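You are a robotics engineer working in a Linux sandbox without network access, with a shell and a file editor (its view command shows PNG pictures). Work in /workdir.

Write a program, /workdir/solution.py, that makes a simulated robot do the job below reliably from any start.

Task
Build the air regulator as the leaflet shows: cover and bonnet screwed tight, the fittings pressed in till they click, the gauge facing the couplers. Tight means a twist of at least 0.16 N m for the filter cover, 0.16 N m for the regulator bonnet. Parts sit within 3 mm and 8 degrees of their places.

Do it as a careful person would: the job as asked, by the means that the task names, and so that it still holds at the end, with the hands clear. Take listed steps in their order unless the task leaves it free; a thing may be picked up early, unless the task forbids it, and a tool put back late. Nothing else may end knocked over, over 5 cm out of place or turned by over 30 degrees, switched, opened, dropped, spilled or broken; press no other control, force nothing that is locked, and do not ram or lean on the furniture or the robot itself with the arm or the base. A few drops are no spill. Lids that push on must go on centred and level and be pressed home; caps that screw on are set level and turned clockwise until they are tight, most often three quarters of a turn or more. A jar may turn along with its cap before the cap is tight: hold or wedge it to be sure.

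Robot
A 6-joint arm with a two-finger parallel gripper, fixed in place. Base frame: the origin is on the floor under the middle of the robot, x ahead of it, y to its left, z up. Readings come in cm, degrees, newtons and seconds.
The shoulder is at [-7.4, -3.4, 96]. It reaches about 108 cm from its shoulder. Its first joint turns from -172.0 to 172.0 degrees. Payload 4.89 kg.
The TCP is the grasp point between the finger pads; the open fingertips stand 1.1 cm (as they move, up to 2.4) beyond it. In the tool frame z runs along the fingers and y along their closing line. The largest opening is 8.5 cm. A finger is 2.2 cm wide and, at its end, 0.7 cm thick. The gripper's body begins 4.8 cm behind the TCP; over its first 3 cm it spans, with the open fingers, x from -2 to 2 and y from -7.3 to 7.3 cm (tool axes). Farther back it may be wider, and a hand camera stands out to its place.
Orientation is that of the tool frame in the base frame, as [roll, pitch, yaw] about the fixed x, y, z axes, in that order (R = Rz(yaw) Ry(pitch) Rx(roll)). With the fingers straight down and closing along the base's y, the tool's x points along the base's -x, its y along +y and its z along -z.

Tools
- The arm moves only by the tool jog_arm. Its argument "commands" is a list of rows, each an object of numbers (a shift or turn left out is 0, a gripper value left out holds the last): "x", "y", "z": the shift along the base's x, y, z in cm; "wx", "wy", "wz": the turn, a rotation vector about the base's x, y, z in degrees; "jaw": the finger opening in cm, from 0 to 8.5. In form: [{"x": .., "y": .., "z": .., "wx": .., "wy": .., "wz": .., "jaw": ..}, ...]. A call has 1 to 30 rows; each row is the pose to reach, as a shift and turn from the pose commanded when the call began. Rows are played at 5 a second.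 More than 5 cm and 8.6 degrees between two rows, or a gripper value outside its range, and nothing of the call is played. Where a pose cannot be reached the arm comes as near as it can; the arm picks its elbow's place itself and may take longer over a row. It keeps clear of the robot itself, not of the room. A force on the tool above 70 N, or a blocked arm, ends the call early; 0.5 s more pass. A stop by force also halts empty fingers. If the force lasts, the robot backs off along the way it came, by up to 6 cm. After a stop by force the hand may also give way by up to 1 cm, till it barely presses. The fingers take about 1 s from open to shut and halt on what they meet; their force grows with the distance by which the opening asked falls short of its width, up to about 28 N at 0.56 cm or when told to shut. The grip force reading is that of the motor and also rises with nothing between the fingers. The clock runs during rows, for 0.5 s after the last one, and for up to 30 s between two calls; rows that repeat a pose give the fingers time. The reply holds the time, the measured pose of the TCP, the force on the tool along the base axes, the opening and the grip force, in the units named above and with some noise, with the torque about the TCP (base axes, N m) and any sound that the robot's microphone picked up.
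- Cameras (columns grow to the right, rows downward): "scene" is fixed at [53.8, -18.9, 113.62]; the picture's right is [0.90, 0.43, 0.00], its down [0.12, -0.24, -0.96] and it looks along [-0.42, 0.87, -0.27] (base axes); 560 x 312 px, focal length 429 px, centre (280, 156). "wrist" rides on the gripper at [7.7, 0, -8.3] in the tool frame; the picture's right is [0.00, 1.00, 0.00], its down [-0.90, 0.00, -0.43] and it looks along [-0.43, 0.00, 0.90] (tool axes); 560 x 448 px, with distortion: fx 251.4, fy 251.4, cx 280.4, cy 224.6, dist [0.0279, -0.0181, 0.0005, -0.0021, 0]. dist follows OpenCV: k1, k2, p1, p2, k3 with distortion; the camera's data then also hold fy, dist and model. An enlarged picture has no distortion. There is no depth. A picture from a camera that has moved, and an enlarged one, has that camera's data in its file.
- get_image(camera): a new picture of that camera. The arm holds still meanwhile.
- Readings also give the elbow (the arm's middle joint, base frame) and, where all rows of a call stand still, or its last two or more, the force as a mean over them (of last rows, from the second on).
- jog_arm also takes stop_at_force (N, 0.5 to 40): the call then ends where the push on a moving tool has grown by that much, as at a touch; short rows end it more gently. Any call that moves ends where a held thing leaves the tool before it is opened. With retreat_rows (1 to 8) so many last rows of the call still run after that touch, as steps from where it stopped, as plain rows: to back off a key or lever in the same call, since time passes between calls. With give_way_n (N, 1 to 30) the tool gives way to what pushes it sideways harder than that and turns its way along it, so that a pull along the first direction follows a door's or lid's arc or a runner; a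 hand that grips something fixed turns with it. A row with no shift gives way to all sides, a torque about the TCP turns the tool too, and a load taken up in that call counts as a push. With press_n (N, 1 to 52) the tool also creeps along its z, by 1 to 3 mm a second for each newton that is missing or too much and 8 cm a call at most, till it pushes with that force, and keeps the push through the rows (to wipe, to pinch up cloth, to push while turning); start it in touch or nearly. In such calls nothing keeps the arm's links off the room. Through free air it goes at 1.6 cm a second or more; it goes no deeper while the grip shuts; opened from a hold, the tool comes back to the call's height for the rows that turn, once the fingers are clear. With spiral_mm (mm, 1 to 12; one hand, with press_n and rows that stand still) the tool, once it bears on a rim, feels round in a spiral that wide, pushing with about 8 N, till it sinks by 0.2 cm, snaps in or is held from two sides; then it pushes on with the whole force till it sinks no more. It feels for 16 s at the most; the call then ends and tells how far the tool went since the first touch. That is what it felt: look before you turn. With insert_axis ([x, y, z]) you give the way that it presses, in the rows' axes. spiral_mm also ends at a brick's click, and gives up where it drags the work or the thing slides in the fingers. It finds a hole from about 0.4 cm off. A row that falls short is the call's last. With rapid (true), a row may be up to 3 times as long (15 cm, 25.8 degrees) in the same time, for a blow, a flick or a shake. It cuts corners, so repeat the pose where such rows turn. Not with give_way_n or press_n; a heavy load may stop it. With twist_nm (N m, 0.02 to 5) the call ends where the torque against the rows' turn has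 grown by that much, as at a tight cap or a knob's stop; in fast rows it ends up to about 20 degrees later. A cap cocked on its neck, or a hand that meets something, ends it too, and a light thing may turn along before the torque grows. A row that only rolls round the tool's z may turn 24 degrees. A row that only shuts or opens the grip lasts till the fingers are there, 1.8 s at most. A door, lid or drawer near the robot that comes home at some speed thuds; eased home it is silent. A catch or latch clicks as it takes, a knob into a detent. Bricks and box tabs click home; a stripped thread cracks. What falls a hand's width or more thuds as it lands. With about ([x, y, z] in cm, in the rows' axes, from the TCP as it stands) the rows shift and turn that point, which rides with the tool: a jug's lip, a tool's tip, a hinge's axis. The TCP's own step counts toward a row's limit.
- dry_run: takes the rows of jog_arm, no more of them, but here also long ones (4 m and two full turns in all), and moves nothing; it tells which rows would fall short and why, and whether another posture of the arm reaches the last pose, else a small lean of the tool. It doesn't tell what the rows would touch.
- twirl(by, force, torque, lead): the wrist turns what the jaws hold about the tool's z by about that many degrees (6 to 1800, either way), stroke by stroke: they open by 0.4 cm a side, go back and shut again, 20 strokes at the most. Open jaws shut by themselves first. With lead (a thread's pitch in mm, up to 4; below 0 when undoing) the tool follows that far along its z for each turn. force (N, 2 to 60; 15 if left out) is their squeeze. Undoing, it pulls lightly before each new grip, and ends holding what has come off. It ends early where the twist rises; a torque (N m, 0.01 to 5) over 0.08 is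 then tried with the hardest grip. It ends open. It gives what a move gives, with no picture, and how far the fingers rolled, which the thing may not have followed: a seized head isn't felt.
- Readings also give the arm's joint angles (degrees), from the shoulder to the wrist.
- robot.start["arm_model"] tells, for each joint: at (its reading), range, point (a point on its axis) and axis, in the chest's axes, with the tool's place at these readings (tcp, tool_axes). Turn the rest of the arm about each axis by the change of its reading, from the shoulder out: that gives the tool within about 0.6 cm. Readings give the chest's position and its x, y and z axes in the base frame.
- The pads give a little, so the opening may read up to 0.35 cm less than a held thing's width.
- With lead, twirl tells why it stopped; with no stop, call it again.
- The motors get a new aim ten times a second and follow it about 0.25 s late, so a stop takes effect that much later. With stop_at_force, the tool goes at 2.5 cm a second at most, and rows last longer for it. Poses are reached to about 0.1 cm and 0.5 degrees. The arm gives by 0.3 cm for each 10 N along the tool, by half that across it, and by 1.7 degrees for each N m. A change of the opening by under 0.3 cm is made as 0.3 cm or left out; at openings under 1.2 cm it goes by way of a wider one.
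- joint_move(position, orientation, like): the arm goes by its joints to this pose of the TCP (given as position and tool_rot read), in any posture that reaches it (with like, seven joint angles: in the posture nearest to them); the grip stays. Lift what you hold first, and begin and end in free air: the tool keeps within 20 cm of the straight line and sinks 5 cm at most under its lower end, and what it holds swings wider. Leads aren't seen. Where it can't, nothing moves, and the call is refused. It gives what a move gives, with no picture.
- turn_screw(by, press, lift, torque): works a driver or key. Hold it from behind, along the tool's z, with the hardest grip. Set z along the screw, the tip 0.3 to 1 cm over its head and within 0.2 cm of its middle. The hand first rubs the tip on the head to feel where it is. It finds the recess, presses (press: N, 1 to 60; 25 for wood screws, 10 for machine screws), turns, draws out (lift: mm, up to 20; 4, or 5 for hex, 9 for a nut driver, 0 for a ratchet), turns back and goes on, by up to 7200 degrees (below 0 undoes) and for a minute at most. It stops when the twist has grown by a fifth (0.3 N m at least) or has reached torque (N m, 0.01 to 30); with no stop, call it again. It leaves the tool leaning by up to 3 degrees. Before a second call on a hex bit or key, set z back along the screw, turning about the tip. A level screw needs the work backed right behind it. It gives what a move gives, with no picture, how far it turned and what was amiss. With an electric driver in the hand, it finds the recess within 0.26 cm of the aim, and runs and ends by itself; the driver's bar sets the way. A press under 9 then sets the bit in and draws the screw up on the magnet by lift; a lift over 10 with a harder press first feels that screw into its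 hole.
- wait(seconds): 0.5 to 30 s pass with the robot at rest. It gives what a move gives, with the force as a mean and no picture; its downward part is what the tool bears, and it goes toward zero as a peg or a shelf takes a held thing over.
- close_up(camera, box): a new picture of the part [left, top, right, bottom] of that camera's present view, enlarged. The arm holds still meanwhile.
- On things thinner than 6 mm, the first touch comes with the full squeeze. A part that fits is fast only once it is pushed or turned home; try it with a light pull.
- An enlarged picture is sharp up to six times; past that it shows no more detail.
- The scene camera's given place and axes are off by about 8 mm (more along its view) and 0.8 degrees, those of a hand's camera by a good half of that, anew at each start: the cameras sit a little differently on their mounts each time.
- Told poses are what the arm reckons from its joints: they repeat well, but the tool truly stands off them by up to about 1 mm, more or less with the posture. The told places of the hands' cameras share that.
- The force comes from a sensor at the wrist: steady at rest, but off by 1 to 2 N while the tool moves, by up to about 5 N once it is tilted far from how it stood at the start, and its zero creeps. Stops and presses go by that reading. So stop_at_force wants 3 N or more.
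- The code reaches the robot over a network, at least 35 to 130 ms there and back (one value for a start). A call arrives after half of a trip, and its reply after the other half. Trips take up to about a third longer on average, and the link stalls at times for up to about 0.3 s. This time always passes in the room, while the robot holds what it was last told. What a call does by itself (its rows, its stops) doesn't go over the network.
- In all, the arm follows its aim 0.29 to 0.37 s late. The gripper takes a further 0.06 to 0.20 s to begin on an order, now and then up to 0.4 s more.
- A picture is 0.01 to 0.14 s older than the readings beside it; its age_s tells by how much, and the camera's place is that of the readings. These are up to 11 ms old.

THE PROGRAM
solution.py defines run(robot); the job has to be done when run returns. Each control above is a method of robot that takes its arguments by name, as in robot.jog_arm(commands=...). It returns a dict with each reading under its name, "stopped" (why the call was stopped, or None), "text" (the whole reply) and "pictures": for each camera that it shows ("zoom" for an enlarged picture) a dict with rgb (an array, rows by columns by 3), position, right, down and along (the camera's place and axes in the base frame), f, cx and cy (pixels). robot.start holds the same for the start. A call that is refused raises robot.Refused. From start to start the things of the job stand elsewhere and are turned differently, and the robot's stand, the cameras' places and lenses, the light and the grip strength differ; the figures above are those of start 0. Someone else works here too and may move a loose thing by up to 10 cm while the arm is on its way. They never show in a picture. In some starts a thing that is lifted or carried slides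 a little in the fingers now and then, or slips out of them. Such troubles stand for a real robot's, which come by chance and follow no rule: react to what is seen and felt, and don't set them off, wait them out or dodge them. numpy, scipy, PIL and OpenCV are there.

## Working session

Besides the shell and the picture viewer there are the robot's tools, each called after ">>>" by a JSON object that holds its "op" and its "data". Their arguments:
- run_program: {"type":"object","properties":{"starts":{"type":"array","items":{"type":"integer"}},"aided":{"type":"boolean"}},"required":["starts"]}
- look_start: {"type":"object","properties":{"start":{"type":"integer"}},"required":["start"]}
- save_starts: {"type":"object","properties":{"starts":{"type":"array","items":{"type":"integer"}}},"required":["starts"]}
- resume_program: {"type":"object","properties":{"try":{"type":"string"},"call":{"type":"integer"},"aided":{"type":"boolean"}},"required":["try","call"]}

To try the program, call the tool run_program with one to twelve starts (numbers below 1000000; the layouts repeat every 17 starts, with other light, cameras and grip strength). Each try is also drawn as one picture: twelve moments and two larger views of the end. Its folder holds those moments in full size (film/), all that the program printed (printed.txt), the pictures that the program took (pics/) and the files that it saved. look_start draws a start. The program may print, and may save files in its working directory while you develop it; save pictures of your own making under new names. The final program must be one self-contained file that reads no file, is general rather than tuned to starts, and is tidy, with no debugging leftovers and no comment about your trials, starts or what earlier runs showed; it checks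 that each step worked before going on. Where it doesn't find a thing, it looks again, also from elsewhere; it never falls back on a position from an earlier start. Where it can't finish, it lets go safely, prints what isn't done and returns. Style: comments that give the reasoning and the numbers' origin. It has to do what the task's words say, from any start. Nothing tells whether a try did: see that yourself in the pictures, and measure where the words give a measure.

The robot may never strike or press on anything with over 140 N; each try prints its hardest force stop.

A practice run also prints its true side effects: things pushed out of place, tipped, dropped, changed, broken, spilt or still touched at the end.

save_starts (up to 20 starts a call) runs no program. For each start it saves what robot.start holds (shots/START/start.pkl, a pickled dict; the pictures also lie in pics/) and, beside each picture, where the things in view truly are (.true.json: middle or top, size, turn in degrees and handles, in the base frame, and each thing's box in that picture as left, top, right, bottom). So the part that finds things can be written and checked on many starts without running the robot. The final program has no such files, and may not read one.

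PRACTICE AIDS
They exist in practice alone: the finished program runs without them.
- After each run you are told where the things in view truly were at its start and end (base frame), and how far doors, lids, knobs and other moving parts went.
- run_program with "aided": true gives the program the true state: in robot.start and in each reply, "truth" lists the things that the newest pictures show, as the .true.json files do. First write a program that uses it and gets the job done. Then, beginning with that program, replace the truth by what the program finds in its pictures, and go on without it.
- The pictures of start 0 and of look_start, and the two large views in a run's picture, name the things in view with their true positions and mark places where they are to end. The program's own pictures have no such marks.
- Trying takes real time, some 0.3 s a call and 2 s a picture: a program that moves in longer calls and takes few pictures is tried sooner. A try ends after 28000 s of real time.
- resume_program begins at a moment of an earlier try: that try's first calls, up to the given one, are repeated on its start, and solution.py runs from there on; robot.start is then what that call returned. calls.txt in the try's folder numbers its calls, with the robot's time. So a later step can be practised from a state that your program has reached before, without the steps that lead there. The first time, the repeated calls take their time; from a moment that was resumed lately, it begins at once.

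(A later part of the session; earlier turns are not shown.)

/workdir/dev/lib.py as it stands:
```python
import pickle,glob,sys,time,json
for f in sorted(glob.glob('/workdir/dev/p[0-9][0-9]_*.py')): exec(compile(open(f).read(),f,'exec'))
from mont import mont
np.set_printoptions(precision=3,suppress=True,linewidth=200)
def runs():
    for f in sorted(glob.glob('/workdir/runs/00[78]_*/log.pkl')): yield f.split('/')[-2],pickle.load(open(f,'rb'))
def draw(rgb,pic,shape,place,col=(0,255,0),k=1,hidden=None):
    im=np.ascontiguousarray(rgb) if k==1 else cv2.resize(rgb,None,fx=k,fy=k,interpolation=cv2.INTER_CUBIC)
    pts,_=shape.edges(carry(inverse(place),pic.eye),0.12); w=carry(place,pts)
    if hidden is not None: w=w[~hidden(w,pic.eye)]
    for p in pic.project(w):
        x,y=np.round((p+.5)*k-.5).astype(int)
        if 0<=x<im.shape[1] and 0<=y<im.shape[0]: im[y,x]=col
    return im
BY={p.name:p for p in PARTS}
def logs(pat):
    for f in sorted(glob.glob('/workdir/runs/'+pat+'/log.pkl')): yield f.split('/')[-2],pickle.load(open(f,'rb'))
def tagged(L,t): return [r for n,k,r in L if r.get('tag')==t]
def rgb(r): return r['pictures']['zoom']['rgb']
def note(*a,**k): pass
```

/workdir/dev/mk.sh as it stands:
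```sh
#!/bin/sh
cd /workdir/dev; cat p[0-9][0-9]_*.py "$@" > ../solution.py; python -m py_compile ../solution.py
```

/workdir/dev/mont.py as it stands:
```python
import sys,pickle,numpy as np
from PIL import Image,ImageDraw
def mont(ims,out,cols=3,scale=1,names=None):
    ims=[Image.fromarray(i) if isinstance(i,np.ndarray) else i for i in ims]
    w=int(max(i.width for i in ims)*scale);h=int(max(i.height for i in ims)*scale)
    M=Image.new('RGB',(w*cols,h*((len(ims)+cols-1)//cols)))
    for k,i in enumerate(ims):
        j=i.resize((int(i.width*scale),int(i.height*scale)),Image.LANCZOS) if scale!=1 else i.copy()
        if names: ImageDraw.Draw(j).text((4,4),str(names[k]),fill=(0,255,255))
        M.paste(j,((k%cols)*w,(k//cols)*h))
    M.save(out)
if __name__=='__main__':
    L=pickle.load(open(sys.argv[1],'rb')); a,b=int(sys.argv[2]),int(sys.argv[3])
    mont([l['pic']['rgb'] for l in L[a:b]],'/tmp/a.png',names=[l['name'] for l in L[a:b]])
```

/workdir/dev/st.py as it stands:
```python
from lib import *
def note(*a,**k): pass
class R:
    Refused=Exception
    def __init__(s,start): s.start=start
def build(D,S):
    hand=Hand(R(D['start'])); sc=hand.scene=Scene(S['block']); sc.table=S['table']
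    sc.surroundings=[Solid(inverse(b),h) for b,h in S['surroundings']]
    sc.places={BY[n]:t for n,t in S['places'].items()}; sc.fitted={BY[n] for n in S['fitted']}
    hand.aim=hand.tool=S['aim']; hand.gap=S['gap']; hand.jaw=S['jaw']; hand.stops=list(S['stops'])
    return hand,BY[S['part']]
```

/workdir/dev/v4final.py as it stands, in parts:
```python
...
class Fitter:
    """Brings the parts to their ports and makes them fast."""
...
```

>>> {"op": "run_program", "data": {"starts": [89,90,91,92,93,94,95,96,97,98,99,100], "aided": false}}

```text
start 89: the program ran to its end; ended at 858 s after 387 calls; force stops 0; side effects: none; picture: runs/044_start89/film.png
truly, at the start (base frame, cm): filter element middle [13.2, 95.1, 76.0], turned 8.0 degrees; valve plunger middle [28.6, 43.6, 76.5], turned 22.0 degrees; coil spring middle [50.7, 37.0, 75.5], turned -111.0 degrees; hose nipple middle [22.8, 90.6, 74.9], turned 29.0 degrees; red coupler middle [35.4, 80.5, 75.1], turned -172.0 degrees; yellow coupler middle [18.5, 84.2, 75.1], turned -137.0 degrees; blue coupler middle [48.5, 63.0, 75.1], turned -72.0 degrees; safety valve middle [38.3, 69.9, 74.9], turned 128.0 degrees; pressure gauge middle [41.7, 28.4, 75.1], turned 171.0 degrees; filter cover middle [6.1, 68.5, 76.1], turned 141.0 degrees; regulator bonnet middle [25.5, 34.7, 75.9], turned -50.0 degrees
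truly, at the end (base frame, cm): hose nipple middle [20.9, 68.0, 77.9], turned 123.0 degrees; red coupler middle [23.8, 65.0, 78.0], turned 167.0 degrees; yellow coupler middle [26.6, 62.0, 78.0], turned -155.0 degrees; blue coupler middle [29.4, 59.0, 78.0], turned -152.0 degrees; safety valve middle [32.2, 56.1, 78.3], turned -35.0 degrees; pressure gauge middle [35.3, 60.4, 78.9], turned -46.0 degrees; filter cover middle [25.7, 70.5, 79.5], turned 149.0 degrees; regulator bonnet middle [30.5, 65.4, 80.0], turned 168.0 degrees; wooden stand middle [43.5, 47.0, 75.1], turned -45.0 degrees; regulator block middle [28.8, 64.1, 75.9], turned -47.0 degrees; leaflet middle [50.0, 89.7, 87.3], turned -40.0 degrees; wooden stand middle [11.7, 78.8, 75.1], turned -45.0 degrees
Fitted: filter element
Fitted: filter cover
Fitted: valve plunger
Fitted: coil spring
Trouble: the regulator bonnet is no longer where it was
Fitted: regulator bonnet
Fitted: pressure gauge
Fitted: safety valve
Fitted: hose nipple
Fitted: blue coupler
Fitted: yellow coupler
Fitted: red coupler
The regulator is built.

start 90: the program ran to its end; ended at 926 s after 420 calls; force stops 0; side effects: none; picture: runs/044_start90/film.png
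truly, at the start (base frame, cm): filter element middle [37.8, 42.7, 76.0], turned 30.0 degrees; valve plunger middle [40.1, 64.9, 76.5], turned 163.0 degrees; coil spring middle [60.8, 25.7, 75.5], turned -32.0 degrees; hose nipple middle [40.1, 84.2, 75.0], turned -38.0 degrees; red coupler middle [8.2, 72.5, 75.1], turned 89.0 degrees; yellow coupler middle [27.5, 48.3, 75.1], turned -101.0 degrees; blue coupler middle [59.0, 44.2, 75.1], turned -35.0 degrees; safety valve middle [42.6, 35.4, 74.9], turned -173.0 degrees; pressure gauge middle [57.9, 53.1, 75.1], turned -140.0 degrees; filter cover middle [32.0, 75.3, 76.1], turned 50.0 degrees; regulator bonnet middle [50.0, 63.9, 75.9], turned 141.0 degrees; wooden stand middle [54.1, 36.4, 75.1], turned -45.0 degrees; cylinder liner middle [86.3, 12.0, 76.5], turned -45.0 degrees
truly, at the end (base frame, cm): hose nipple middle [31.7, 57.3, 77.9], turned -67.0 degrees; red coupler middle [34.6, 54.4, 78.0], turned 168.0 degrees; yellow coupler middle [37.5, 51.5, 78.0], turned -167.0 degrees; blue coupler middle [40.4, 48.6, 78.0], turned 110.0 degrees; safety valve middle [43.3, 45.7, 78.3], turned -57.0 degrees; pressure gauge middle [46.2, 50.1, 78.9], turned -45.0 degrees; filter cover middle [36.4, 60.0, 79.5], turned -137.0 degrees; regulator bonnet middle [41.3, 55.1, 80.0], turned -33.0 degrees; wooden stand middle [54.1, 36.4, 75.1], turned -45.0 degrees; regulator block middle [39.7, 53.7, 75.9], turned -45.0 degrees; leaflet middle [58.2, 82.0, 87.3], turned -52.0 degrees; wooden stand middle [22.2, 68.2, 75.1], turned -45.0 degrees
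Trouble: the filter element slipped out of the fingers
Fitted: filter element
Trouble: the filter cover is no longer where it was
Fitted: filter cover
Fitted: valve plunger
Fitted: coil spring
Fitted: regulator bonnet
Fitted: pressure gauge
Trouble: the safety valve slipped out of the fingers
Fitted: safety valve
Fitted: hose nipple
Trouble: the blue coupler slipped out of the fingers
Fitted: blue coupler
Fitted: yellow coupler
Fitted: red coupler
The regulator is built.

start 91: the program ran to its end; ended at 803 s after 358 calls; force stops 0; side effects: none; picture: runs/044_start91/film.png
truly, at the start (base frame, cm): filter element middle [35.5, 72.8, 76.0], turned -152.0 degrees; valve plunger middle [25.6, 54.9, 76.5], turned -56.0 degrees; coil spring middle [39.3, 67.6, 75.5], turned 95.0 degrees; hose nipple middle [24.3, 78.9, 74.9], turned 15.0 degrees; red coupler middle [26.3, 62.5, 75.1], turned -45.0 degrees; yellow coupler middle [13.3, 54.0, 75.1], turned 73.0 degrees; blue coupler middle [66.8, 46.6, 75.1], turned 106.0 degrees; safety valve middle [58.3, 53.8, 74.9], turned 139.0 degrees; pressure gauge middle [66.2, 27.3, 75.1], turned 144.0 degrees; filter cover middle [20.4, 48.9, 76.1], turned -49.0 degrees; regulator bonnet middle [49.4, 25.7, 75.9], turned 80.0 degrees; cylinder liner middle [86.3, 12.0, 76.5], turned -45.0 degrees
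truly, at the end (base frame, cm): hose nipple middle [31.5, 57.3, 77.9], turned 128.0 degrees; red coupler middle [34.3, 54.3, 78.0], turned -176.0 degrees; yellow coupler middle [37.0, 51.3, 78.0], turned -161.0 degrees; blue coupler middle [39.8, 48.3, 78.0], turned -172.0 degrees; safety valve middle [42.6, 45.3, 78.3], turned -49.0 degrees; pressure gauge middle [45.7, 49.5, 78.9], turned -48.0 degrees; filter cover middle [36.3, 59.8, 79.5], turned -179.0 degrees; regulator bonnet middle [41.0, 54.7, 80.0], turned -54.0 degrees; wooden stand middle [54.1, 36.4, 75.1], turned -45.0 degrees; regulator block middle [39.3, 53.4, 75.9], turned -47.0 degrees; leaflet middle [64.5, 76.6, 87.3], turned -43.0 degrees; wooden stand middle [21.3, 70.8, 75.1], turned -50.0 degrees
Fitted: filter element
Fitted: filter cover
Fitted: valve plunger
Trouble: the fingers missed the coil spring
Fitted: coil spring
Fitted: regulator bonnet
Fitted: pressure gauge
Fitted: safety valve
Fitted: hose nipple
Fitted: blue coupler
Fitted: yellow coupler
Fitted: red coupler
The regulator is built.

start 92: the program ran to its end; ended at 1429 s after 555 calls; force stops 2, the hardest at 70 N; side effects: none; picture: runs/044_start92/film.png
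truly, at the start (base frame, cm): filter element middle [75.8, 27.8, 76.0], turned -136.0 degrees; valve plunger middle [46.4, 36.2, 76.5], turned -175.0 degrees; coil spring middle [64.1, 25.1, 75.5], turned 5.0 degrees; hose nipple middle [69.0, 33.9, 74.9], turned -162.0 degrees; red coupler middle [75.7, 47.9, 75.1], turned -163.0 degrees; yellow coupler middle [64.5, 40.1, 75.1], turned -117.0 degrees; blue coupler middle [69.2, 16.4, 75.1], turned -5.0 degrees; safety valve middle [44.0, 19.8, 74.9], turned 144.0 degrees; pressure gauge middle [64.4, 5.7, 75.1], turned -123.0 degrees; filter cover middle [73.6, 41.1, 76.1], turned -42.0 degrees; regulator bonnet middle [74.1, 8.8, 75.9], turned 7.0 degrees; cylinder liner middle [59.5, -37.5, 76.5], turned -90.0 degrees; wooden stand middle [54.0, 2.5, 75.1], turned -90.0 degrees; valve plate middle [62.0, -48.0, 74.5], turned -93.0 degrees
truly, at the end (base frame, cm): filter element middle [76.5, 25.9, 76.0], turned -149.0 degrees; valve plunger middle [46.4, 36.2, 76.5], turned -175.0 degrees; coil spring middle [64.1, 25.1, 75.5], turned 5.0 degrees; hose nipple middle [69.0, 33.9, 74.9], turned -162.0 degrees; red coupler middle [75.7, 47.9, 75.1], turned -163.0 degrees; yellow coupler middle [64.5, 40.1, 75.1], turned -117.0 degrees; blue coupler middle [69.2, 16.4, 75.1], turned -5.0 degrees; safety valve middle [44.0, 19.8, 74.9], turned 144.0 degrees; pressure gauge middle [64.4, 5.7, 75.1], turned -123.0 degrees; filter cover middle [73.6, 41.1, 76.1], turned -42.0 degrees; regulator bonnet middle [74.1, 8.8, 75.9], turned 7.0 degrees; leaflet middle [91.5, 22.6, 87.3], turned -93.0 degrees; regulator block middle [54.1, 27.5, 75.9], turned -104.0 degrees; wooden stand middle [54.0, 47.5, 75.1],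 turned -90.0 degrees; wooden stand middle [54.0, 2.5, 75.1], turned -90.0 degrees
Trouble: the filter element does not go into its port
Trouble: the filter element does not go into its port
Trouble: the filter element does not go into its port
Trouble: the filter element does not go into its port
Trouble: the filter element does not go into its port
Trouble: the filter element does not go into its port
Trouble: the filter element does not go into its port
Trouble: the filter element does not go into its port
Trouble: the filter element does not go into its port
Trouble: the filter element does not go into its port
Trouble: the filter element does not go into its port
Trouble: the filter element does not go into its port
Trouble: the filter element does not go into its port
Trouble: the filter element does not go into its port
Trouble: the filter element does not go into its port
Stopped: the filter element does not go into its port
Not done: filter element, filter cover, valve plunger, coil spring, regulator bonnet, pressure gauge, safety valve, hose nipple, blue coupler, yellow coupler, red coupler

start 93: the program ran to its end; ended at 828 s after 345 calls; force stops 0; side effects: none; picture: runs/044_start93/film.png
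truly, at the start (base frame, cm): filter element middle [20.7, 75.7, 76.0], turned -17.0 degrees; valve plunger middle [26.2, 68.4, 76.5], turned -56.0 degrees; coil spring middle [57.4, 38.7, 75.5], turned -168.0 degrees; hose nipple middle [26.8, 75.4, 74.9], turned -130.0 degrees; red coupler middle [37.6, 63.8, 75.1], turned -50.0 degrees; yellow coupler middle [37.2, 77.3, 75.1], turned 80.0 degrees; blue coupler middle [32.3, 41.2, 75.1], turned -93.0 degrees; safety valve middle [49.9, 48.3, 74.9], turned -48.0 degrees; pressure gauge middle [22.6, 47.7, 75.1], turned 65.0 degrees; filter cover middle [0.0, 63.1, 76.1], turned 42.0 degrees; regulator bonnet middle [57.7, 50.0, 75.9], turned -160.0 degrees; wooden stand middle [47.0, 36.4, 75.1], turned -45.0 degrees
truly, at the end (base frame, cm): hose nipple middle [24.6, 57.3, 77.9], turned 140.0 degrees; red coupler middle [27.4, 54.3, 78.0], turned 166.0 degrees; yellow coupler middle [30.3, 51.4, 78.0], turned -160.0 degrees; blue coupler middle [33.1, 48.4, 78.0], turned -173.0 degrees; safety valve middle [36.0, 45.5, 78.3], turned -36.0 degrees; pressure gauge middle [39.0, 49.8, 78.9], turned -46.0 degrees; filter cover middle [29.3, 59.9, 79.5], turned 131.0 degrees; regulator bonnet middle [34.1, 54.9, 80.0], turned -33.0 degrees; wooden stand middle [47.0, 36.4, 75.1], turned -45.0 degrees; regulator block middle [32.5, 53.5, 75.9], turned -46.0 degrees; leaflet middle [54.3, 82.6, 87.3], turned -46.0 degrees; wooden stand middle [15.2, 68.2, 75.1], turned -45.0 degrees
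Fitted: filter element
Fitted: filter cover
Fitted: valve plunger
Fitted: coil spring
Fitted: regulator bonnet
Fitted: pressure gauge
Fitted: safety valve
Fitted: hose nipple
Fitted: blue coupler
Fitted: yellow coupler
Fitted: red coupler
The regulator is built.

start 94: the program ran to its end; ended at 807 s after 346 calls; force stops 0; side effects: none; picture: runs/044_start94/film.png
truly, at the start (base frame, cm): filter element middle [17.7, 80.2, 76.0], turned -97.0 degrees; valve plunger middle [52.3, 45.3, 76.5], turned -38.0 degrees; coil spring middle [37.4, 74.1, 75.5], turned 52.0 degrees; hose nipple middle [30.5, 81.7, 74.9], turned -104.0 degrees; red coupler middle [8.4, 64.9, 75.1], turned 130.0 degrees; yellow coupler middle [26.9, 41.7, 75.1], turned 18.0 degrees; blue coupler middle [18.4, 49.3, 75.1], turned 47.0 degrees; safety valve middle [14.9, 55.9, 74.9], turned 131.0 degrees; pressure gauge middle [35.0, 38.6, 75.1], turned 157.0 degrees; filter cover middle [30.1, 71.5, 76.1], turned 165.0 degrees; regulator bonnet middle [44.5, 44.7, 75.9], turned 138.0 degrees
truly, at the end (base frame, cm): hose nipple middle [21.0, 60.9, 77.9], turned 143.0 degrees; red coupler middle [23.9, 58.0, 78.0], turned 167.0 degrees; yellow coupler middle [26.8, 55.1, 78.0], turned -147.0 degrees; blue coupler middle [29.7, 52.2, 78.0], turned -159.0 degrees; safety valve middle [32.6, 49.3, 78.3], turned -44.0 degrees; pressure gauge middle [35.6, 53.7, 78.9], turned -45.0 degrees; filter cover middle [25.7, 63.6, 79.5], turned -32.0 degrees; regulator bonnet middle [30.6, 58.6, 80.0], turned -52.0 degrees; regulator block middle [29.0, 57.3, 75.9], turned -45.0 degrees; wooden stand middle [43.6, 33.9, 75.1], turned -62.0 degrees; leaflet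 middle [56.8, 80.1, 87.3], turned -45.0 degrees; wooden stand middle [11.7, 71.8, 75.1], turned -45.0 degrees
Fitted: filter element
Fitted: filter cover
Fitted: valve plunger
Fitted: coil spring
Fitted: regulator bonnet
Fitted: pressure gauge
Fitted: safety valve
Fitted: hose nipple
Fitted: blue coupler
Fitted: yellow coupler
Fitted: red coupler
The regulator is built.

start 95: the program ran to its end; ended at 812 s after 361 calls; force stops 0; side effects: none; picture: runs/044_start95/film.png
truly, at the start (base frame, cm): filter element middle [34.6, 63.8, 76.0], turned 121.0 degrees; valve plunger middle [65.7, 41.9, 76.5], turned -22.0 degrees; coil spring middle [37.4, 72.5, 75.5], turned 109.0 degrees; hose nipple middle [31.2, 77.4, 74.9], turned 48.0 degrees; red coupler middle [10.6, 49.9, 75.1], turned -167.0 degrees; yellow coupler middle [21.8, 47.5, 75.1], turned -158.0 degrees; blue coupler middle [23.7, 40.5, 75.1], turned -173.0 degrees; safety valve middle [25.1, 36.8, 74.9], turned 145.0 degrees; pressure gauge middle [42.0, 57.6, 75.1], turned -169.0 degrees; filter cover middle [16.1, 56.1, 76.1], turned -120.0 degrees; regulator bonnet middle [52.7, 47.0, 75.9], turned -116.0 degrees; wooden stand middle [43.5, 40.0, 75.1], turned -45.0 degrees; regulator block middle [29.0, 57.3, 75.9], turned -45.0 degrees
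truly, at the end (base frame, cm): hose nipple middle [20.9, 60.9, 77.9], turned 142.0 degrees; red coupler middle [23.8, 58.0, 78.0], turned -145.0 degrees; yellow coupler middle [26.7, 55.1, 78.0], turned -139.0 degrees; blue coupler middle [29.7, 52.2, 78.0], turned 169.0 degrees; safety valve middle [32.6, 49.3, 78.3], turned -63.0 degrees; pressure gauge middle [35.5, 53.7, 78.9], turned -45.0 degrees; filter cover middle [25.6, 63.6, 79.5], turned -142.0 degrees; regulator bonnet middle [30.6, 58.6, 80.0], turned -112.0 degrees; wooden stand middle [43.5, 40.0, 75.1], turned -45.0 degrees; regulator block middle [28.9, 57.3, 75.9], turned -45.0 degrees; leaflet middle [53.0, 80.8, 87.3], turned -49.0 degrees; wooden stand middle [11.7, 71.8, 75.1], turned -45.0 degrees
Fitted: filter element
Fitted: filter cover
Fitted: valve plunger
Fitted: coil spring
Fitted: regulator bonnet
Fitted: pressure gauge
Fitted: safety valve
Fitted: hose nipple
Fitted: blue coupler
Fitted: yellow coupler
Fitted: red coupler
The regulator is built.

start 96: the program ran to its end; ended at 886 s after 376 calls; force stops 0; side effects: none; picture: runs/044_start96/film.png
truly, at the start (base frame, cm): filter element middle [3.5, 77.1, 76.0], turned 85.0 degrees; valve plunger middle [28.8, 79.9, 76.5], turned 136.0 degrees; coil spring middle [44.0, 60.9, 75.5], turned 55.0 degrees; hose nipple middle [9.3, 91.8, 74.9], turned 84.0 degrees; red coupler middle [5.7, 56.7, 75.1], turned 22.0 degrees; yellow coupler middle [39.4, 66.5, 75.1], turned -28.0 degrees; blue coupler middle [52.3, 37.6, 75.1], turned -96.0 degrees; safety valve middle [22.6, 40.3, 74.9], turned -36.0 degrees; pressure gauge middle [17.1, 60.1, 75.1], turned 65.0 degrees; filter cover middle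 [-0.8, 61.7, 76.1], turned -179.0 degrees; regulator bonnet middle [60.4, 65.4, 75.9], turned -27.0 degrees; wooden stand middle [43.5, 47.0, 75.1], turned -45.0 degrees; regulator block middle [29.0, 64.3, 75.9], turned -45.0 degrees
truly, at the end (base frame, cm): hose nipple middle [20.9, 68.1, 77.9], turned 149.0 degrees; red coupler middle [23.7, 65.1, 78.0], turned 173.0 degrees; yellow coupler middle [26.4, 62.0, 78.0], turned -84.0 degrees; blue coupler middle [29.2, 59.0, 78.0], turned -153.0 degrees; safety valve middle [32.0, 56.0, 78.3], turned -44.0 degrees; pressure gauge middle [35.1, 60.2, 78.9], turned -47.0 degrees; filter cover middle [25.7, 70.6, 79.5], turned -10.0 degrees; regulator bonnet middle [30.4, 65.4, 80.0], turned -15.0 degrees; wooden stand middle [43.5, 47.0, 75.1], turned -45.0 degrees; regulator block middle [28.7, 64.1, 75.9], turned -48.0 degrees; leaflet middle [40.3, 90.1, 87.3], turned -47.0 degrees; wooden stand middle [11.7, 78.8, 75.1], turned -45.0 degrees
Fitted: filter element
Fitted: filter cover
Fitted: valve plunger
Fitted: coil spring
Fitted: regulator bonnet
Fitted: pressure gauge
Fitted: safety valve
Fitted: hose nipple
Fitted: blue coupler
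Trouble: the fingers missed the yellow coupler
Fitted: yellow coupler
Fitted: red coupler
The regulator is built.

start 97: the program ran to its end; ended at 802 s after 343 calls; force stops 0; side effects: none; picture: runs/044_start97/film.png
truly, at the start (base frame, cm): filter element middle [36.0, 72.9, 76.0], turned -107.0 degrees; valve plunger middle [36.0, 34.0, 76.5], turned -14.0 degrees; coil spring middle [33.5, 26.2, 75.5], turned 19.0 degrees; hose nipple middle [6.1, 76.8, 74.9], turned 147.0 degrees; red coupler middle [18.5, 55.9, 75.1], turned -39.0 degrees; yellow coupler middle [40.8, 61.9, 75.1], turned 117.0 degrees; blue coupler middle [56.0, 54.4, 75.1], turned 124.0 degrees; safety valve middle [60.0, 34.5, 74.9], turned 126.0 degrees; pressure gauge middle [51.4, 23.4, 75.1], turned 101.0 degrees; filter cover middle [23.5, 41.4, 76.1], turned -16.0 degrees; regulator bonnet middle [66.8, 46.1, 75.9], turned -27.0 degrees; wooden stand middle [47.0, 36.4, 75.1], turned -45.0 degrees; regulator block middle [32.5, 53.7, 75.9], turned -45.0 degrees
truly, at the end (base frame, cm): hose nipple middle [24.5, 57.4, 77.9], turned 114.0 degrees; red coupler middle [27.4, 54.5, 78.0], turned -139.0 degrees; yellow coupler middle [30.3, 51.6, 78.0], turned -160.0 degrees; blue coupler middle [33.2, 48.7, 78.0], turned -160.0 degrees; safety valve middle [36.1, 45.8, 78.3], turned -48.0 degrees; pressure gauge middle [39.0, 50.1, 78.9], turned -45.0 degrees; filter cover middle [29.2, 60.1, 79.5], turned -77.0 degrees; regulator bonnet middle [34.1, 55.1, 80.0], turned 18.0 degrees; wooden stand middle [47.0, 36.4, 75.1], turned -45.0 degrees; regulator block middle [32.5, 53.8, 75.9], turned -45.0 degrees; leaflet middle [54.2, 79.5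, 87.3], turned -44.0 degrees; wooden stand middle [15.2, 68.2, 75.1], turned -45.0 degrees
Fitted: filter element
Fitted: filter cover
Fitted: valve plunger
Fitted: coil spring
Fitted: regulator bonnet
Fitted: pressure gauge
Fitted: safety valve
Fitted: hose nipple
Fitted: blue coupler
Fitted: yellow coupler
Fitted: red coupler
The regulator is built.

start 98: the program ran to its end; ended at 874 s after 392 calls; force stops 0; side effects: none; picture: runs/044_start98/film.png
truly, at the start (base frame, cm): filter element middle [40.1, 71.8, 76.0], turned -152.0 degrees; valve plunger middle [39.6, 62.2, 76.5], turned -32.0 degrees; coil spring middle [35.6, 37.1, 75.5], turned -50.0 degrees; hose nipple middle [19.0, 70.9, 74.9], turned -31.0 degrees; red coupler middle [20.3, 38.7, 75.1], turned 173.0 degrees; yellow coupler middle [7.8, 45.2, 75.1], turned 149.0 degrees; blue coupler middle [35.3, 20.3, 75.1], turned 73.0 degrees; safety valve middle [40.3, 28.5, 74.9], turned -96.0 degrees; pressure gauge middle [66.5, 30.0, 75.1], turned 40.0 degrees; filter cover middle [32.0, 86.1, 76.1], turned -1.0 degrees; regulator bonnet middle [59.1, 35.4, 75.9], turned -19.0 degrees; wooden stand middle [18.7, 64.7, 75.1], turned -45.0 degrees; regulator block middle [36.1, 50.2, 75.9], turned -45.0 degrees
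truly, at the end (base frame, cm): hose nipple middle [27.9, 53.7, 77.9], turned 89.0 degrees; red coupler middle [30.9, 50.9, 78.0], turned 175.0 degrees; yellow coupler middle [33.8, 48.0, 78.0], turned -158.0 degrees; blue coupler middle [36.7, 45.1, 78.0], turned -141.0 degrees; safety valve middle [39.6, 42.2, 78.3], turned -51.0 degrees; pressure gauge middle [42.6, 46.6, 78.9], turned -45.0 degrees; filter cover middle [32.6, 56.5, 79.5], turned 95.0 degrees; regulator bonnet middle [37.6, 51.5, 80.0], turned -31.0 degrees; wooden stand middle [50.6, 32.9, 75.1], turned -45.0 degrees; regulator block middle [36.0, 50.2, 75.9], turned -45.0 degrees; leaflet middle [60.1, 73.9, 87.3], turned -45.0 degrees; wooden stand middle [18.7, 64.7, 75.1], turned -45.0 degrees
Fitted: filter element
Trouble: the filter cover is no longer where it was
Fitted: filter cover
Fitted: valve plunger
Fitted: coil spring
Fitted: regulator bonnet
Fitted: pressure gauge
Fitted: safety valve
Fitted: hose nipple
Fitted: blue coupler
Fitted: yellow coupler
Fitted: red coupler
The regulator is built.

start 99: the program ran to its end; ended at 867 s after 365 calls; force stops 0; side effects: none; picture: runs/044_start99/film.png
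truly, at the start (base frame, cm): filter element middle [41.1, 80.0, 76.0], turned 118.0 degrees; valve plunger middle [60.8, 51.7, 76.5], turned -20.0 degrees; coil spring middle [63.7, 45.3, 75.5], turned 29.0 degrees; hose nipple middle [10.5, 77.7, 74.9], turned -119.0 degrees; red coupler middle [41.6, 71.5, 75.1], turned 42.0 degrees; yellow coupler middle [26.3, 47.9, 75.1], turned 50.0 degrees; blue coupler middle [45.6, 32.3, 75.1], turned -50.0 degrees; safety valve middle [46.6, 69.4, 74.9], turned 167.0 degrees; pressure gauge middle [36.4, 46.9, 75.1], turned -37.0 degrees; filter cover middle [28.0, 83.0, 76.1], turned -94.0 degrees; regulator bonnet middle [56.4, 58.0, 75.9], turned -26.0 degrees; wooden stand middle [18.7, 78.8, 75.1], turned -45.0 degrees; regulator block middle [36.1, 64.3, 75.9], turned -45.0 degrees
truly, at the end (base frame, cm): hose nipple middle [28.3, 68.4, 77.9], turned 141.0 degrees; red coupler middle [31.2, 65.4, 78.0], turned 154.0 degrees; yellow coupler middle [34.1, 62.5, 78.0], turned -160.0 degrees; blue coupler middle [36.9, 59.6, 78.0], turned -161.0 degrees; safety valve middle [39.8, 56.6, 78.3], turned -38.0 degrees; pressure gauge middle [42.8, 61.0, 78.9], turned -46.0 degrees; filter cover middle [33.0, 71.0, 79.5], turned -152.0 degrees; regulator bonnet middle [37.9, 66.0, 80.0], turned -27.0 degrees; wooden stand middle [50.6, 47.0, 75.1], turned -45.0 degrees; regulator block middle [36.3, 64.7, 75.9], turned -46.0 degrees; leaflet middle [61.9, 83.1, 87.3], turned -37.0 degrees; wooden stand middle [18.7, 78.8, 75.1], turned -45.0 degrees
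Fitted: filter element
Fitted: filter cover
Fitted: valve plunger
Fitted: coil spring
Fitted: regulator bonnet
Fitted: pressure gauge
Fitted: safety valve
Fitted: hose nipple
Fitted: blue coupler
Fitted: yellow coupler
Fitted: red coupler
The regulator is built.

start 100: the program ran to its end; ended at 910 s after 376 calls; force stops 0; side effects: none; picture: runs/044_start100/film.png
truly, at the start (base frame, cm): filter element middle [48.0, 83.1, 76.0], turned -54.0 degrees; valve plunger middle [61.7, 53.2, 76.5], turned 146.0 degrees; coil spring middle [72.3, 56.4, 75.5], turned -2.0 degrees; hose nipple middle [8.6, 79.7, 74.9], turned -93.0 degrees; red coupler middle [35.5, 87.5, 75.1], turned 16.0 degrees; yellow coupler middle [37.0, 51.2, 75.1], turned 55.0 degrees; blue coupler middle [60.7, 62.0, 75.1], turned -15.0 degrees; safety valve middle [40.8, 79.5, 74.9], turned 81.0 degrees; pressure gauge middle [54.5, 68.7, 75.1], turned -135.0 degrees; filter cover middle [3.8, 82.3, 76.1], turned -104.0 degrees; regulator bonnet middle [71.9, 45.9, 75.9], turned 137.0 degrees; wooden stand middle [54.1, 50.6, 75.1], turned -45.0 degrees
truly, at the end (base frame, cm): hose nipple middle [31.6, 71.5, 77.9], turned -153.0 degrees; red coupler middle [34.5, 68.6, 78.0], turned 164.0 degrees; yellow coupler middle [37.4, 65.7, 78.0], turned -160.0 degrees; blue coupler middle [40.3, 62.8, 78.0], turned -159.0 degrees; safety valve middle [43.2, 60.0, 78.3], turned -43.0 degrees; pressure gauge middle [46.2, 64.3, 78.9], turned -45.0 degrees; filter cover middle [36.3, 74.2, 79.5], turned -39.0 degrees; regulator bonnet middle [41.2, 69.3, 80.0], turned -38.0 degrees; wooden stand middle [54.1, 50.6, 75.1], turned -45.0 degrees; regulator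 block middle [39.6, 67.9, 75.9], turned -45.0 degrees; leaflet middle [71.1, 84.5, 87.3], turned -51.0 degrees
Fitted: filter element
Fitted: filter cover
Fitted: valve plunger
Fitted: coil spring
Fitted: regulator bonnet
Fitted: pressure gauge
Fitted: safety valve
Fitted: hose nipple
Fitted: blue coupler
Fitted: yellow coupler
Fitted: red coupler
The regulator is built.
```

View /workdir/runs/044_start92/film.png

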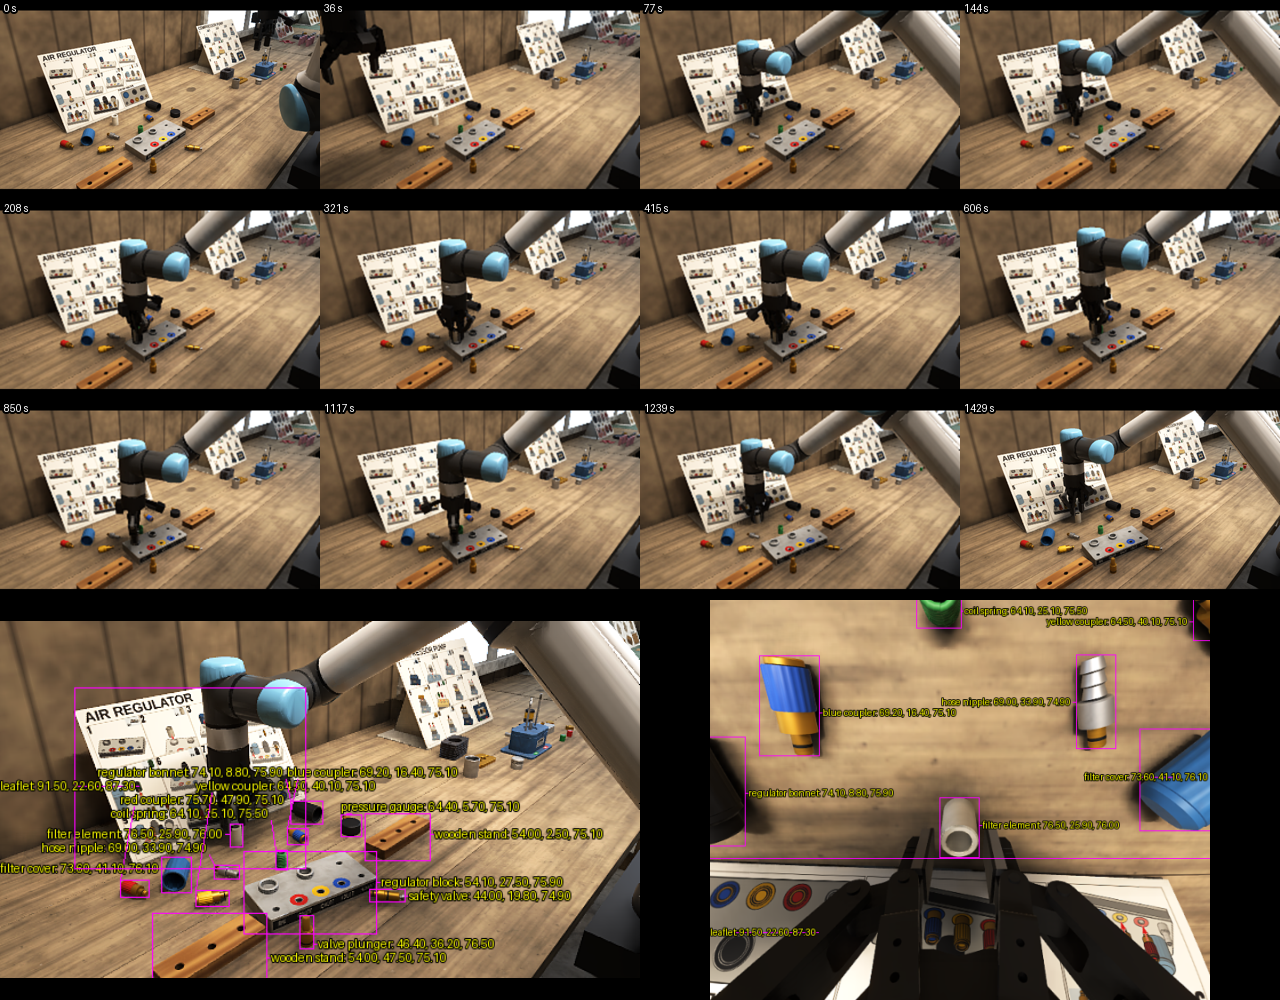

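```bash
cd /workdir/runs/044_start92; ls; ls pics | head -40; head -90 calls.txt | cut -c1-260; cat /workdir/dev/un.py /workdir/dev/e23.py
```

```text
calls.txt
film
film.png
pics
printed.txt
solution.py
000_scene.json
000_scene.png
000_wrist.json
000_wrist.png
002_zoom.json
002_zoom.png
005_zoom.json
005_zoom.png
008_zoom.json
008_zoom.png
010_zoom.json
010_zoom.png
013_zoom.json
013_zoom.png
015_zoom.json
015_zoom.png
018_zoom.json
018_zoom.png
020_zoom.json
020_zoom.png
023_zoom.json
023_zoom.png
025_zoom.json
025_zoom.png
028_zoom.json
028_zoom.png
030_zoom.json
030_zoom.png
033_zoom.json
033_zoom.png
035_zoom.json
035_zoom.png
038_zoom.json
038_zoom.png
040_zoom.json
040_zoom.png
043_zoom.json
043_zoom.png
048_zoom.json
048_zoom.png
1 4.9 s jog_arm
2 5.1 s close_up
3 8.3 s jog_arm
4 8.5 s close_up
5 11.8 s jog_arm
6 12.0 s close_up
7 15.6 s jog_arm
8 15.8 s close_up
9 19.4 s jog_arm
10 19.6 s close_up
11 23.3 s jog_arm
12 23.4 s close_up
13 25.6 s jog_arm
14 25.8 s close_up
15 28.0 s jog_arm
16 28.1 s close_up
17 31.1 s jog_arm
18 31.2 s close_up
19 34.1 s jog_arm
20 34.2 s close_up
21 36.5 s jog_arm
22 36.6 s close_up
23 39.6 s jog_arm
24 39.8 s close_up
25 42.8 s jog_arm
26 42.9 s close_up
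27 45.6 s jog_arm
28 45.7 s close_up
29 61.7 s jog_arm
30 61.9 s close_up
31 63.7 s jog_arm
32 64.0 s close_up
33 71.2 s jog_arm
34 71.3 s close_up
35 72.4 s jog_arm
36 75.4 s jog_arm
37 77.3 s jog_arm
38 77.5 s close_up
39 80.2 s jog_arm
40 80.3 s close_up
41 80.5 s close_up
42 81.5 s jog_arm
43 85.1 s jog_arm
44 86.9 s jog_arm
45 88.6 s jog_arm
46 90.4 s jog_arm
47 107.3 s jog_arm
48 108.7 s jog_arm
49 109.9 s jog_arm
50 110.0 s close_up
51 110.3 s close_up
52 111.3 s jog_arm
53 114.4 s jog_arm
54 116.8 s jog_arm
55 134.1 s jog_arm
56 135.5 s jog_arm
57 136.8 s jog_arm
58 139.0 s jog_arm
59 143.7 s jog_arm
60 145.2 s jog_arm
61 146.8 s jog_arm
62 147.8 s jog_arm
63 150.6 s jog_arm
64 150.7 s close_up
65 152.7 s jog_arm
66 152.8 s close_up
67 161.4 s jog_arm
68 161.6 s close_up
69 162.6 s jog_arm
70 165.6 s jog_arm
71 167.5 s jog_arm
72 167.7 s close_up
73 170.3 s jog_arm
74 170.5 s close_up
75 170.7 s close_up
76 171.8 s jog_arm
77 175.4 s jog_arm
78 176.9 s jog_arm
79 178.5 s jog_arm
80 180.1 s jog_arm
81 197.0 s jog_arm
82 198.4 s jog_arm
83 199.6 s jog_arm
84 199.7 s close_up
85 199.9 s close_up
86 201.0 s jog_arm
87 204.4 s jog_arm
88 206.0 s jog_arm
89 207.5 s jog_arm
90 209.1 s jog_arm
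exec(open('st.py').read())
def shots(run):
    calls=[int(l.split()[0]) for l in open('/workdir/runs/%s/calls.txt'%run) if 'close_up' in l]
    out={}
    for c,f in zip(calls,sorted(glob.glob('/workdir/runs/%s/pics/*zoom.png'%run))):
        j=json.load(open(f[:-3]+'json')); j['rgb']=np.ascontiguousarray(cv2.imread(f)[...,::-1]); out[c]=j
    return out
def setup(run):
    Z=shots(run); w=json.load(open('/workdir/runs/%s/pics/000_wrist.json'%run))
    p=Picture(Z[2]); p.sort_colours(); B=find_block(p,77.8); wood=p.wood
    def pic(c,corr=np.eye(4)):
        q=Picture(Z[c],corr); q.sort_colours(wood); return q
    corr,B=calibrate([pic(c) for c in (4,6,8,10)],B,[])
    return Z,(lambda c: pic(c,corr)),B
from lib import *
run=sys.argv[1]; a,b=int(sys.argv[2]),int(sys.argv[3]); st=int(sys.argv[4]) if len(sys.argv)>4 else 1
calls=[int(l.split()[0]) for l in open('/workdir/runs/%s/calls.txt'%run) if 'close_up' in l]
fs=sorted(glob.glob('/workdir/runs/%s/pics/*zoom.png'%run))
ims=[]
for c,f in list(zip(calls,fs)):
    if a<=c<=b:
        im=cv2.resize(cv2.imread(f),(260,208)); cv2.putText(im,'%d %s'%(c,f.split('/')[-1][:3]),(3,14),0,.5,(0,255,255),1); ims.append(im)
ims=ims[::st]; ims+=[0*ims[0]]*(-len(ims)%6)
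cv2.imwrite('/tmp/b.png',np.vstack([np.hstack(ims[i:i+6]) for i in range(0,len(ims),6)]))
```

```bash
cd /workdir/dev; python e23.py 044_start92 1 86
```

```text
(no output)
```

View /tmp/b.png

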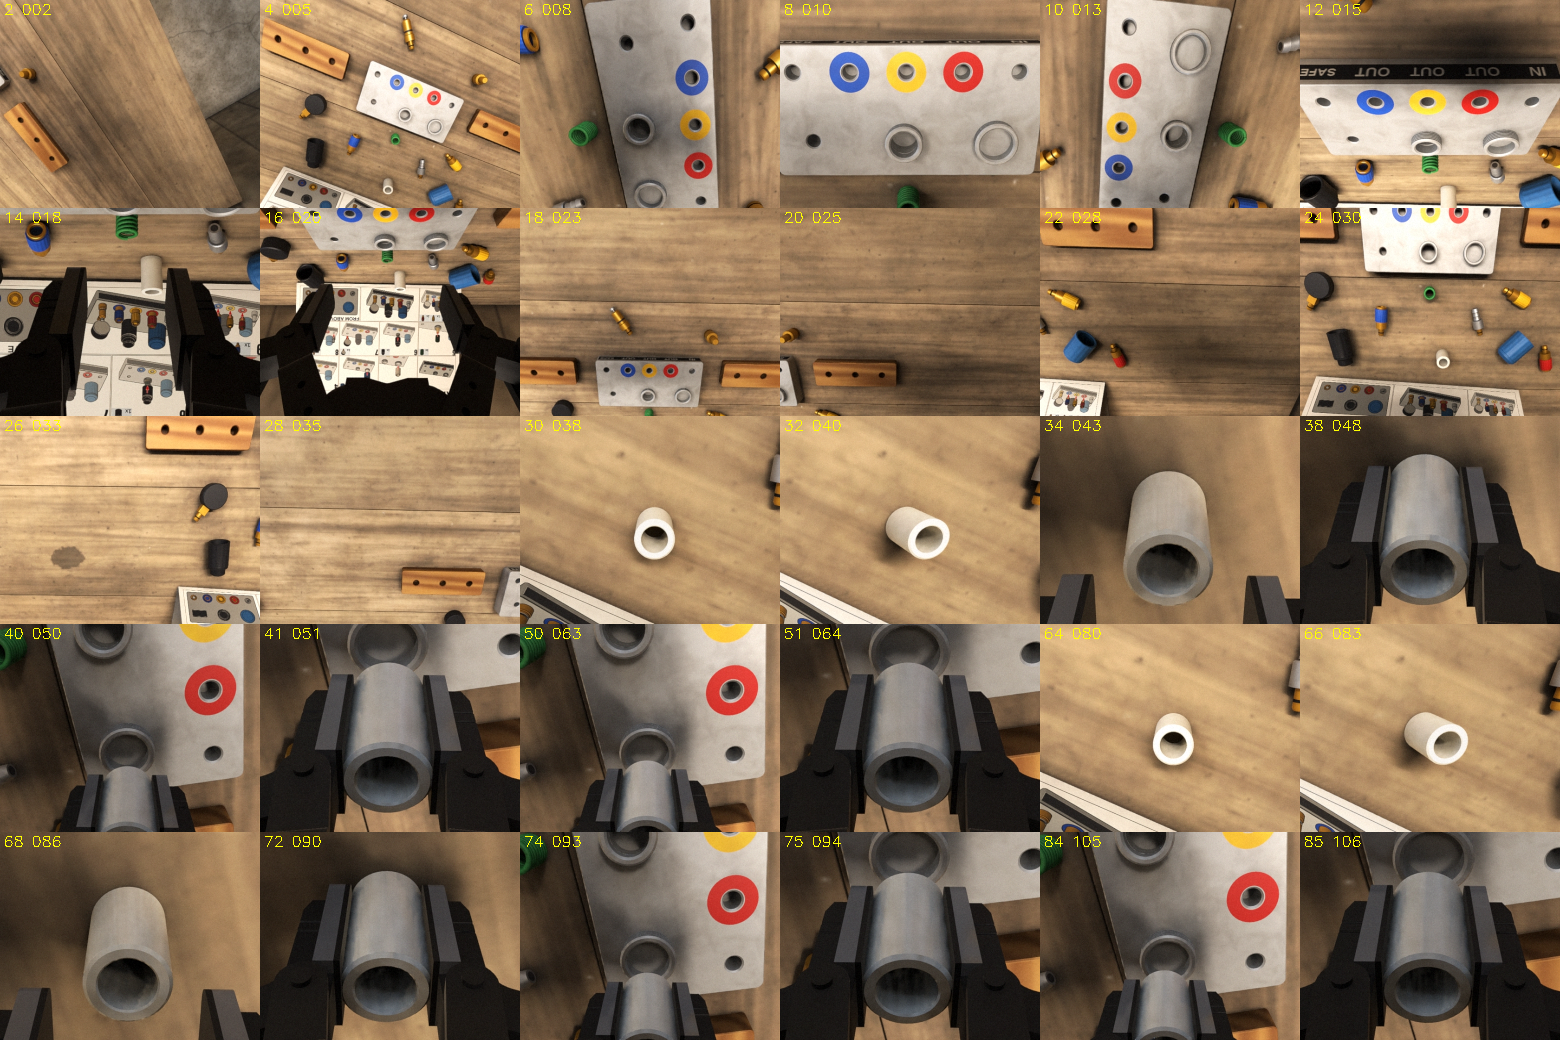

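```bash
cd /workdir/dev; cat x3.py; cat lib.py | head -30; cat > x9.py <<'EOF'

# stop early
_rec=Fitter.recover
class Halt(Exception): pass
def rec(self):
    _rec(self); raise Halt()
Fitter.recover=rec
EOF
./mk.sh x3.py x9.py
```

```text
import pickle, time, traceback
LOG=[]; SPY=[None]
def fmt(v):
    if isinstance(v,np.ndarray): return str(np.round(v,2).tolist()) if v.size<5 else '@%s z%s'%(np.round(v[:3,3],2).tolist(),np.round(v[:3,2],2).tolist())
    return '%.2f'%v if isinstance(v,(float,np.floating)) else str(v)[:70]
def note(what,**k):
    s=SPY[0]; tr=''
    if 'part' in k and what in('hover','measure','grip','perched','confirm') and k['part'] in s.T:
        t=s.T[k['part']]; tr=' TRUE %s yaw %s tilt %s'%(t['centre'],t['yaw'],t['tilt'])
        if 'place' in k: tr+=' err '+fmt(carry(k['place'],[p for p in PARTS if p.name==k['part']][0].middle)-t['centre'])
    s.f.write('%3d %5.0f %s %s%s\n'%(len(LOG),s.t,what,' '.join(a+'='+fmt(b) for a,b in k.items()),tr)); s.f.flush()
class Spy:
    def __init__(s,r): s.r=r; s.start=r.start; s.Refused=r.Refused; s.T={}; s.t=0; s.f=open('notes.txt','w')
    def __getattr__(s,n):
        def f(**k):
            r=getattr(s.r,n)(**k); s.t=r.get('time',s.t)
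            for t in r.get('truth') or []: s.T[t['name']]=t
            LOG.append((n,k,dict(r)))
            if r.get('heard'): note('HEARD',sound=r['heard'])
            return r
        return f
_run=run; _print=print
def print(*a):
    if a[0]!='Fitted:': _print(len(LOG),*a)
    note('** '+' '.join(map(str,a)))
_init=Hand.__init__; HANDS=[]
def _i(self,robot): _init(self,robot); HANDS.append(self)
Hand.__init__=_i
def run(robot):
    s=SPY[0]=Spy(robot); t0=time.process_time()
    try: _run(s)
    except Exception: _print(traceback.format_exc()[-900:])
    finally:
        _print('cpu %.0f calls %d'%(time.process_time()-t0,len(LOG)))
        h=HANDS[0]; pickle.dump(dict(log=LOG,start=robot.start,correction=h.correction,wood=h.wood,block=h.scene and h.scene.block),open('log2.pkl','wb'))
import pickle,glob,sys,time,json
for f in sorted(glob.glob('/workdir/dev/p[0-9][0-9]_*.py')): exec(compile(open(f).read(),f,'exec'))
from mont import mont
np.set_printoptions(precision=3,suppress=True,linewidth=200)
def runs():
    for f in sorted(glob.glob('/workdir/runs/00[78]_*/log.pkl')): yield f.split('/')[-2],pickle.load(open(f,'rb'))
def draw(rgb,pic,shape,place,col=(0,255,0),k=1,hidden=None):
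    im=np.ascontiguousarray(rgb) if k==1 else cv2.resize(rgb,None,fx=k,fy=k,interpolation=cv2.INTER_CUBIC)
    pts,_=shape.edges(carry(inverse(place),pic.eye),0.12); w=carry(place,pts)
    if hidden is not None: w=w[~hidden(w,pic.eye)]
    for p in pic.project(w):
        x,y=np.round((p+.5)*k-.5).astype(int)
        if 0<=x<im.shape[1] and 0<=y<im.shape[0]: im[y,x]=col
    return im
BY={p.name:p for p in PARTS}
def logs(pat):
    for f in sorted(glob.glob('/workdir/runs/'+pat+'/log.pkl')): yield f.split('/')[-2],pickle.load(open(f,'rb'))
def tagged(L,t): return [r for n,k,r in L if r.get('tag')==t]
def rgb(r): return r['pictures']['zoom']['rgb']
def note(*a,**k): pass
```

>>> {"op": "run_program", "data": {"starts": [92], "aided": true}}

```text
start 92: the program ran to its end; ended at 151 s after 63 calls; force stops 0; side effects: none; picture: runs/045_start92/film.png
truly, at the start (base frame, cm): filter element middle [75.8, 27.8, 76.0], turned -136.0 degrees; valve plunger middle [46.4, 36.2, 76.5], turned -175.0 degrees; coil spring middle [64.1, 25.1, 75.5], turned 5.0 degrees; hose nipple middle [69.0, 33.9, 74.9], turned -162.0 degrees; red coupler middle [75.7, 47.9, 75.1], turned -163.0 degrees; yellow coupler middle [64.5, 40.1, 75.1], turned -117.0 degrees; blue coupler middle [69.2, 16.4, 75.1], turned -5.0 degrees; safety valve middle [44.0, 19.8, 74.9], turned 144.0 degrees; pressure gauge middle [64.4, 5.7, 75.1], turned -123.0 degrees; filter cover middle [73.6, 41.1, 76.1], turned -42.0 degrees; regulator bonnet middle [74.1, 8.8, 75.9], turned 7.0 degrees; cylinder liner middle [59.5, -37.5, 76.5], turned -90.0 degrees; wooden stand middle [54.0, 2.5, 75.1], turned -90.0 degrees; valve plate middle [62.0, -48.0, 74.5], turned -93.0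 degrees
truly, at the end (base frame, cm): filter element middle [76.0, 27.7, 76.0], turned -137.0 degrees; valve plunger middle [46.4, 36.2, 76.5], turned -175.0 degrees; coil spring middle [64.1, 25.1, 75.5], turned 5.0 degrees; hose nipple middle [69.0, 33.9, 74.9], turned -162.0 degrees; red coupler middle [75.7, 47.9, 75.1], turned -163.0 degrees; yellow coupler middle [64.5, 40.1, 75.1], turned -117.0 degrees; blue coupler middle [69.2, 16.4, 75.1], turned -5.0 degrees; safety valve middle [44.0, 19.8, 74.9], turned 144.0 degrees; pressure gauge middle [64.4, 5.7, 75.1], turned -123.0 degrees; filter cover middle [73.6, 41.1, 76.1], turned -42.0 degrees; regulator bonnet middle [74.1, 8.8, 75.9], turned 7.0 degrees; leaflet middle [91.5, 22.6, 87.3], turned -93.0 degrees; regulator block middle [55.8, 25.3, 75.9], turned -92.0 degrees; wooden stand middle [54.0, 47.5, 75.1], turned -90.0 degrees; wooden stand middle [54.0, 2.5, 75.1], turned -90.0 degrees
58 Trouble: the filter element does not go into its port
 File "solution.py", line 2265, in install
    self.bring(part)
    ~~~~~~~~~~^^^^^^
  File "solution.py", line 2145, in bring
    self.set_in(planner)
    ~~~~~~~~~~~^^^^^^^^^
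  File "solution.py", line 2089, in set_in
    raise Trouble(f"the {part.name} does not go into its port")
<run_path>.Trouble: the filter element does not go into its port

During handling of the above exception, another exception occurred:

Traceback (most recent call last):
  File "solution.py", line 2347, in run
    try: _run(s)
         ~~~~^^^
  File "solution.py", line 2302, in run
    persist(functools.partial(fitter.install, part), 15, fitter.recover)
    ~~~~~~~^^^^^^^^^^^^^^^^^^^^^^^^^^^^^^^^^^^^^^^^^^^^^^^^^^^^^^^^^^^^^
  File "solution.py", line 2287, in persist
    recover()
    ~~~~~~~^^
  File "solution.py", line 2357, in rec
    _rec(self); raise Halt()
                ^^^^^^^^^^^^
<run_path>.Halt

cpu 22 calls 63
```

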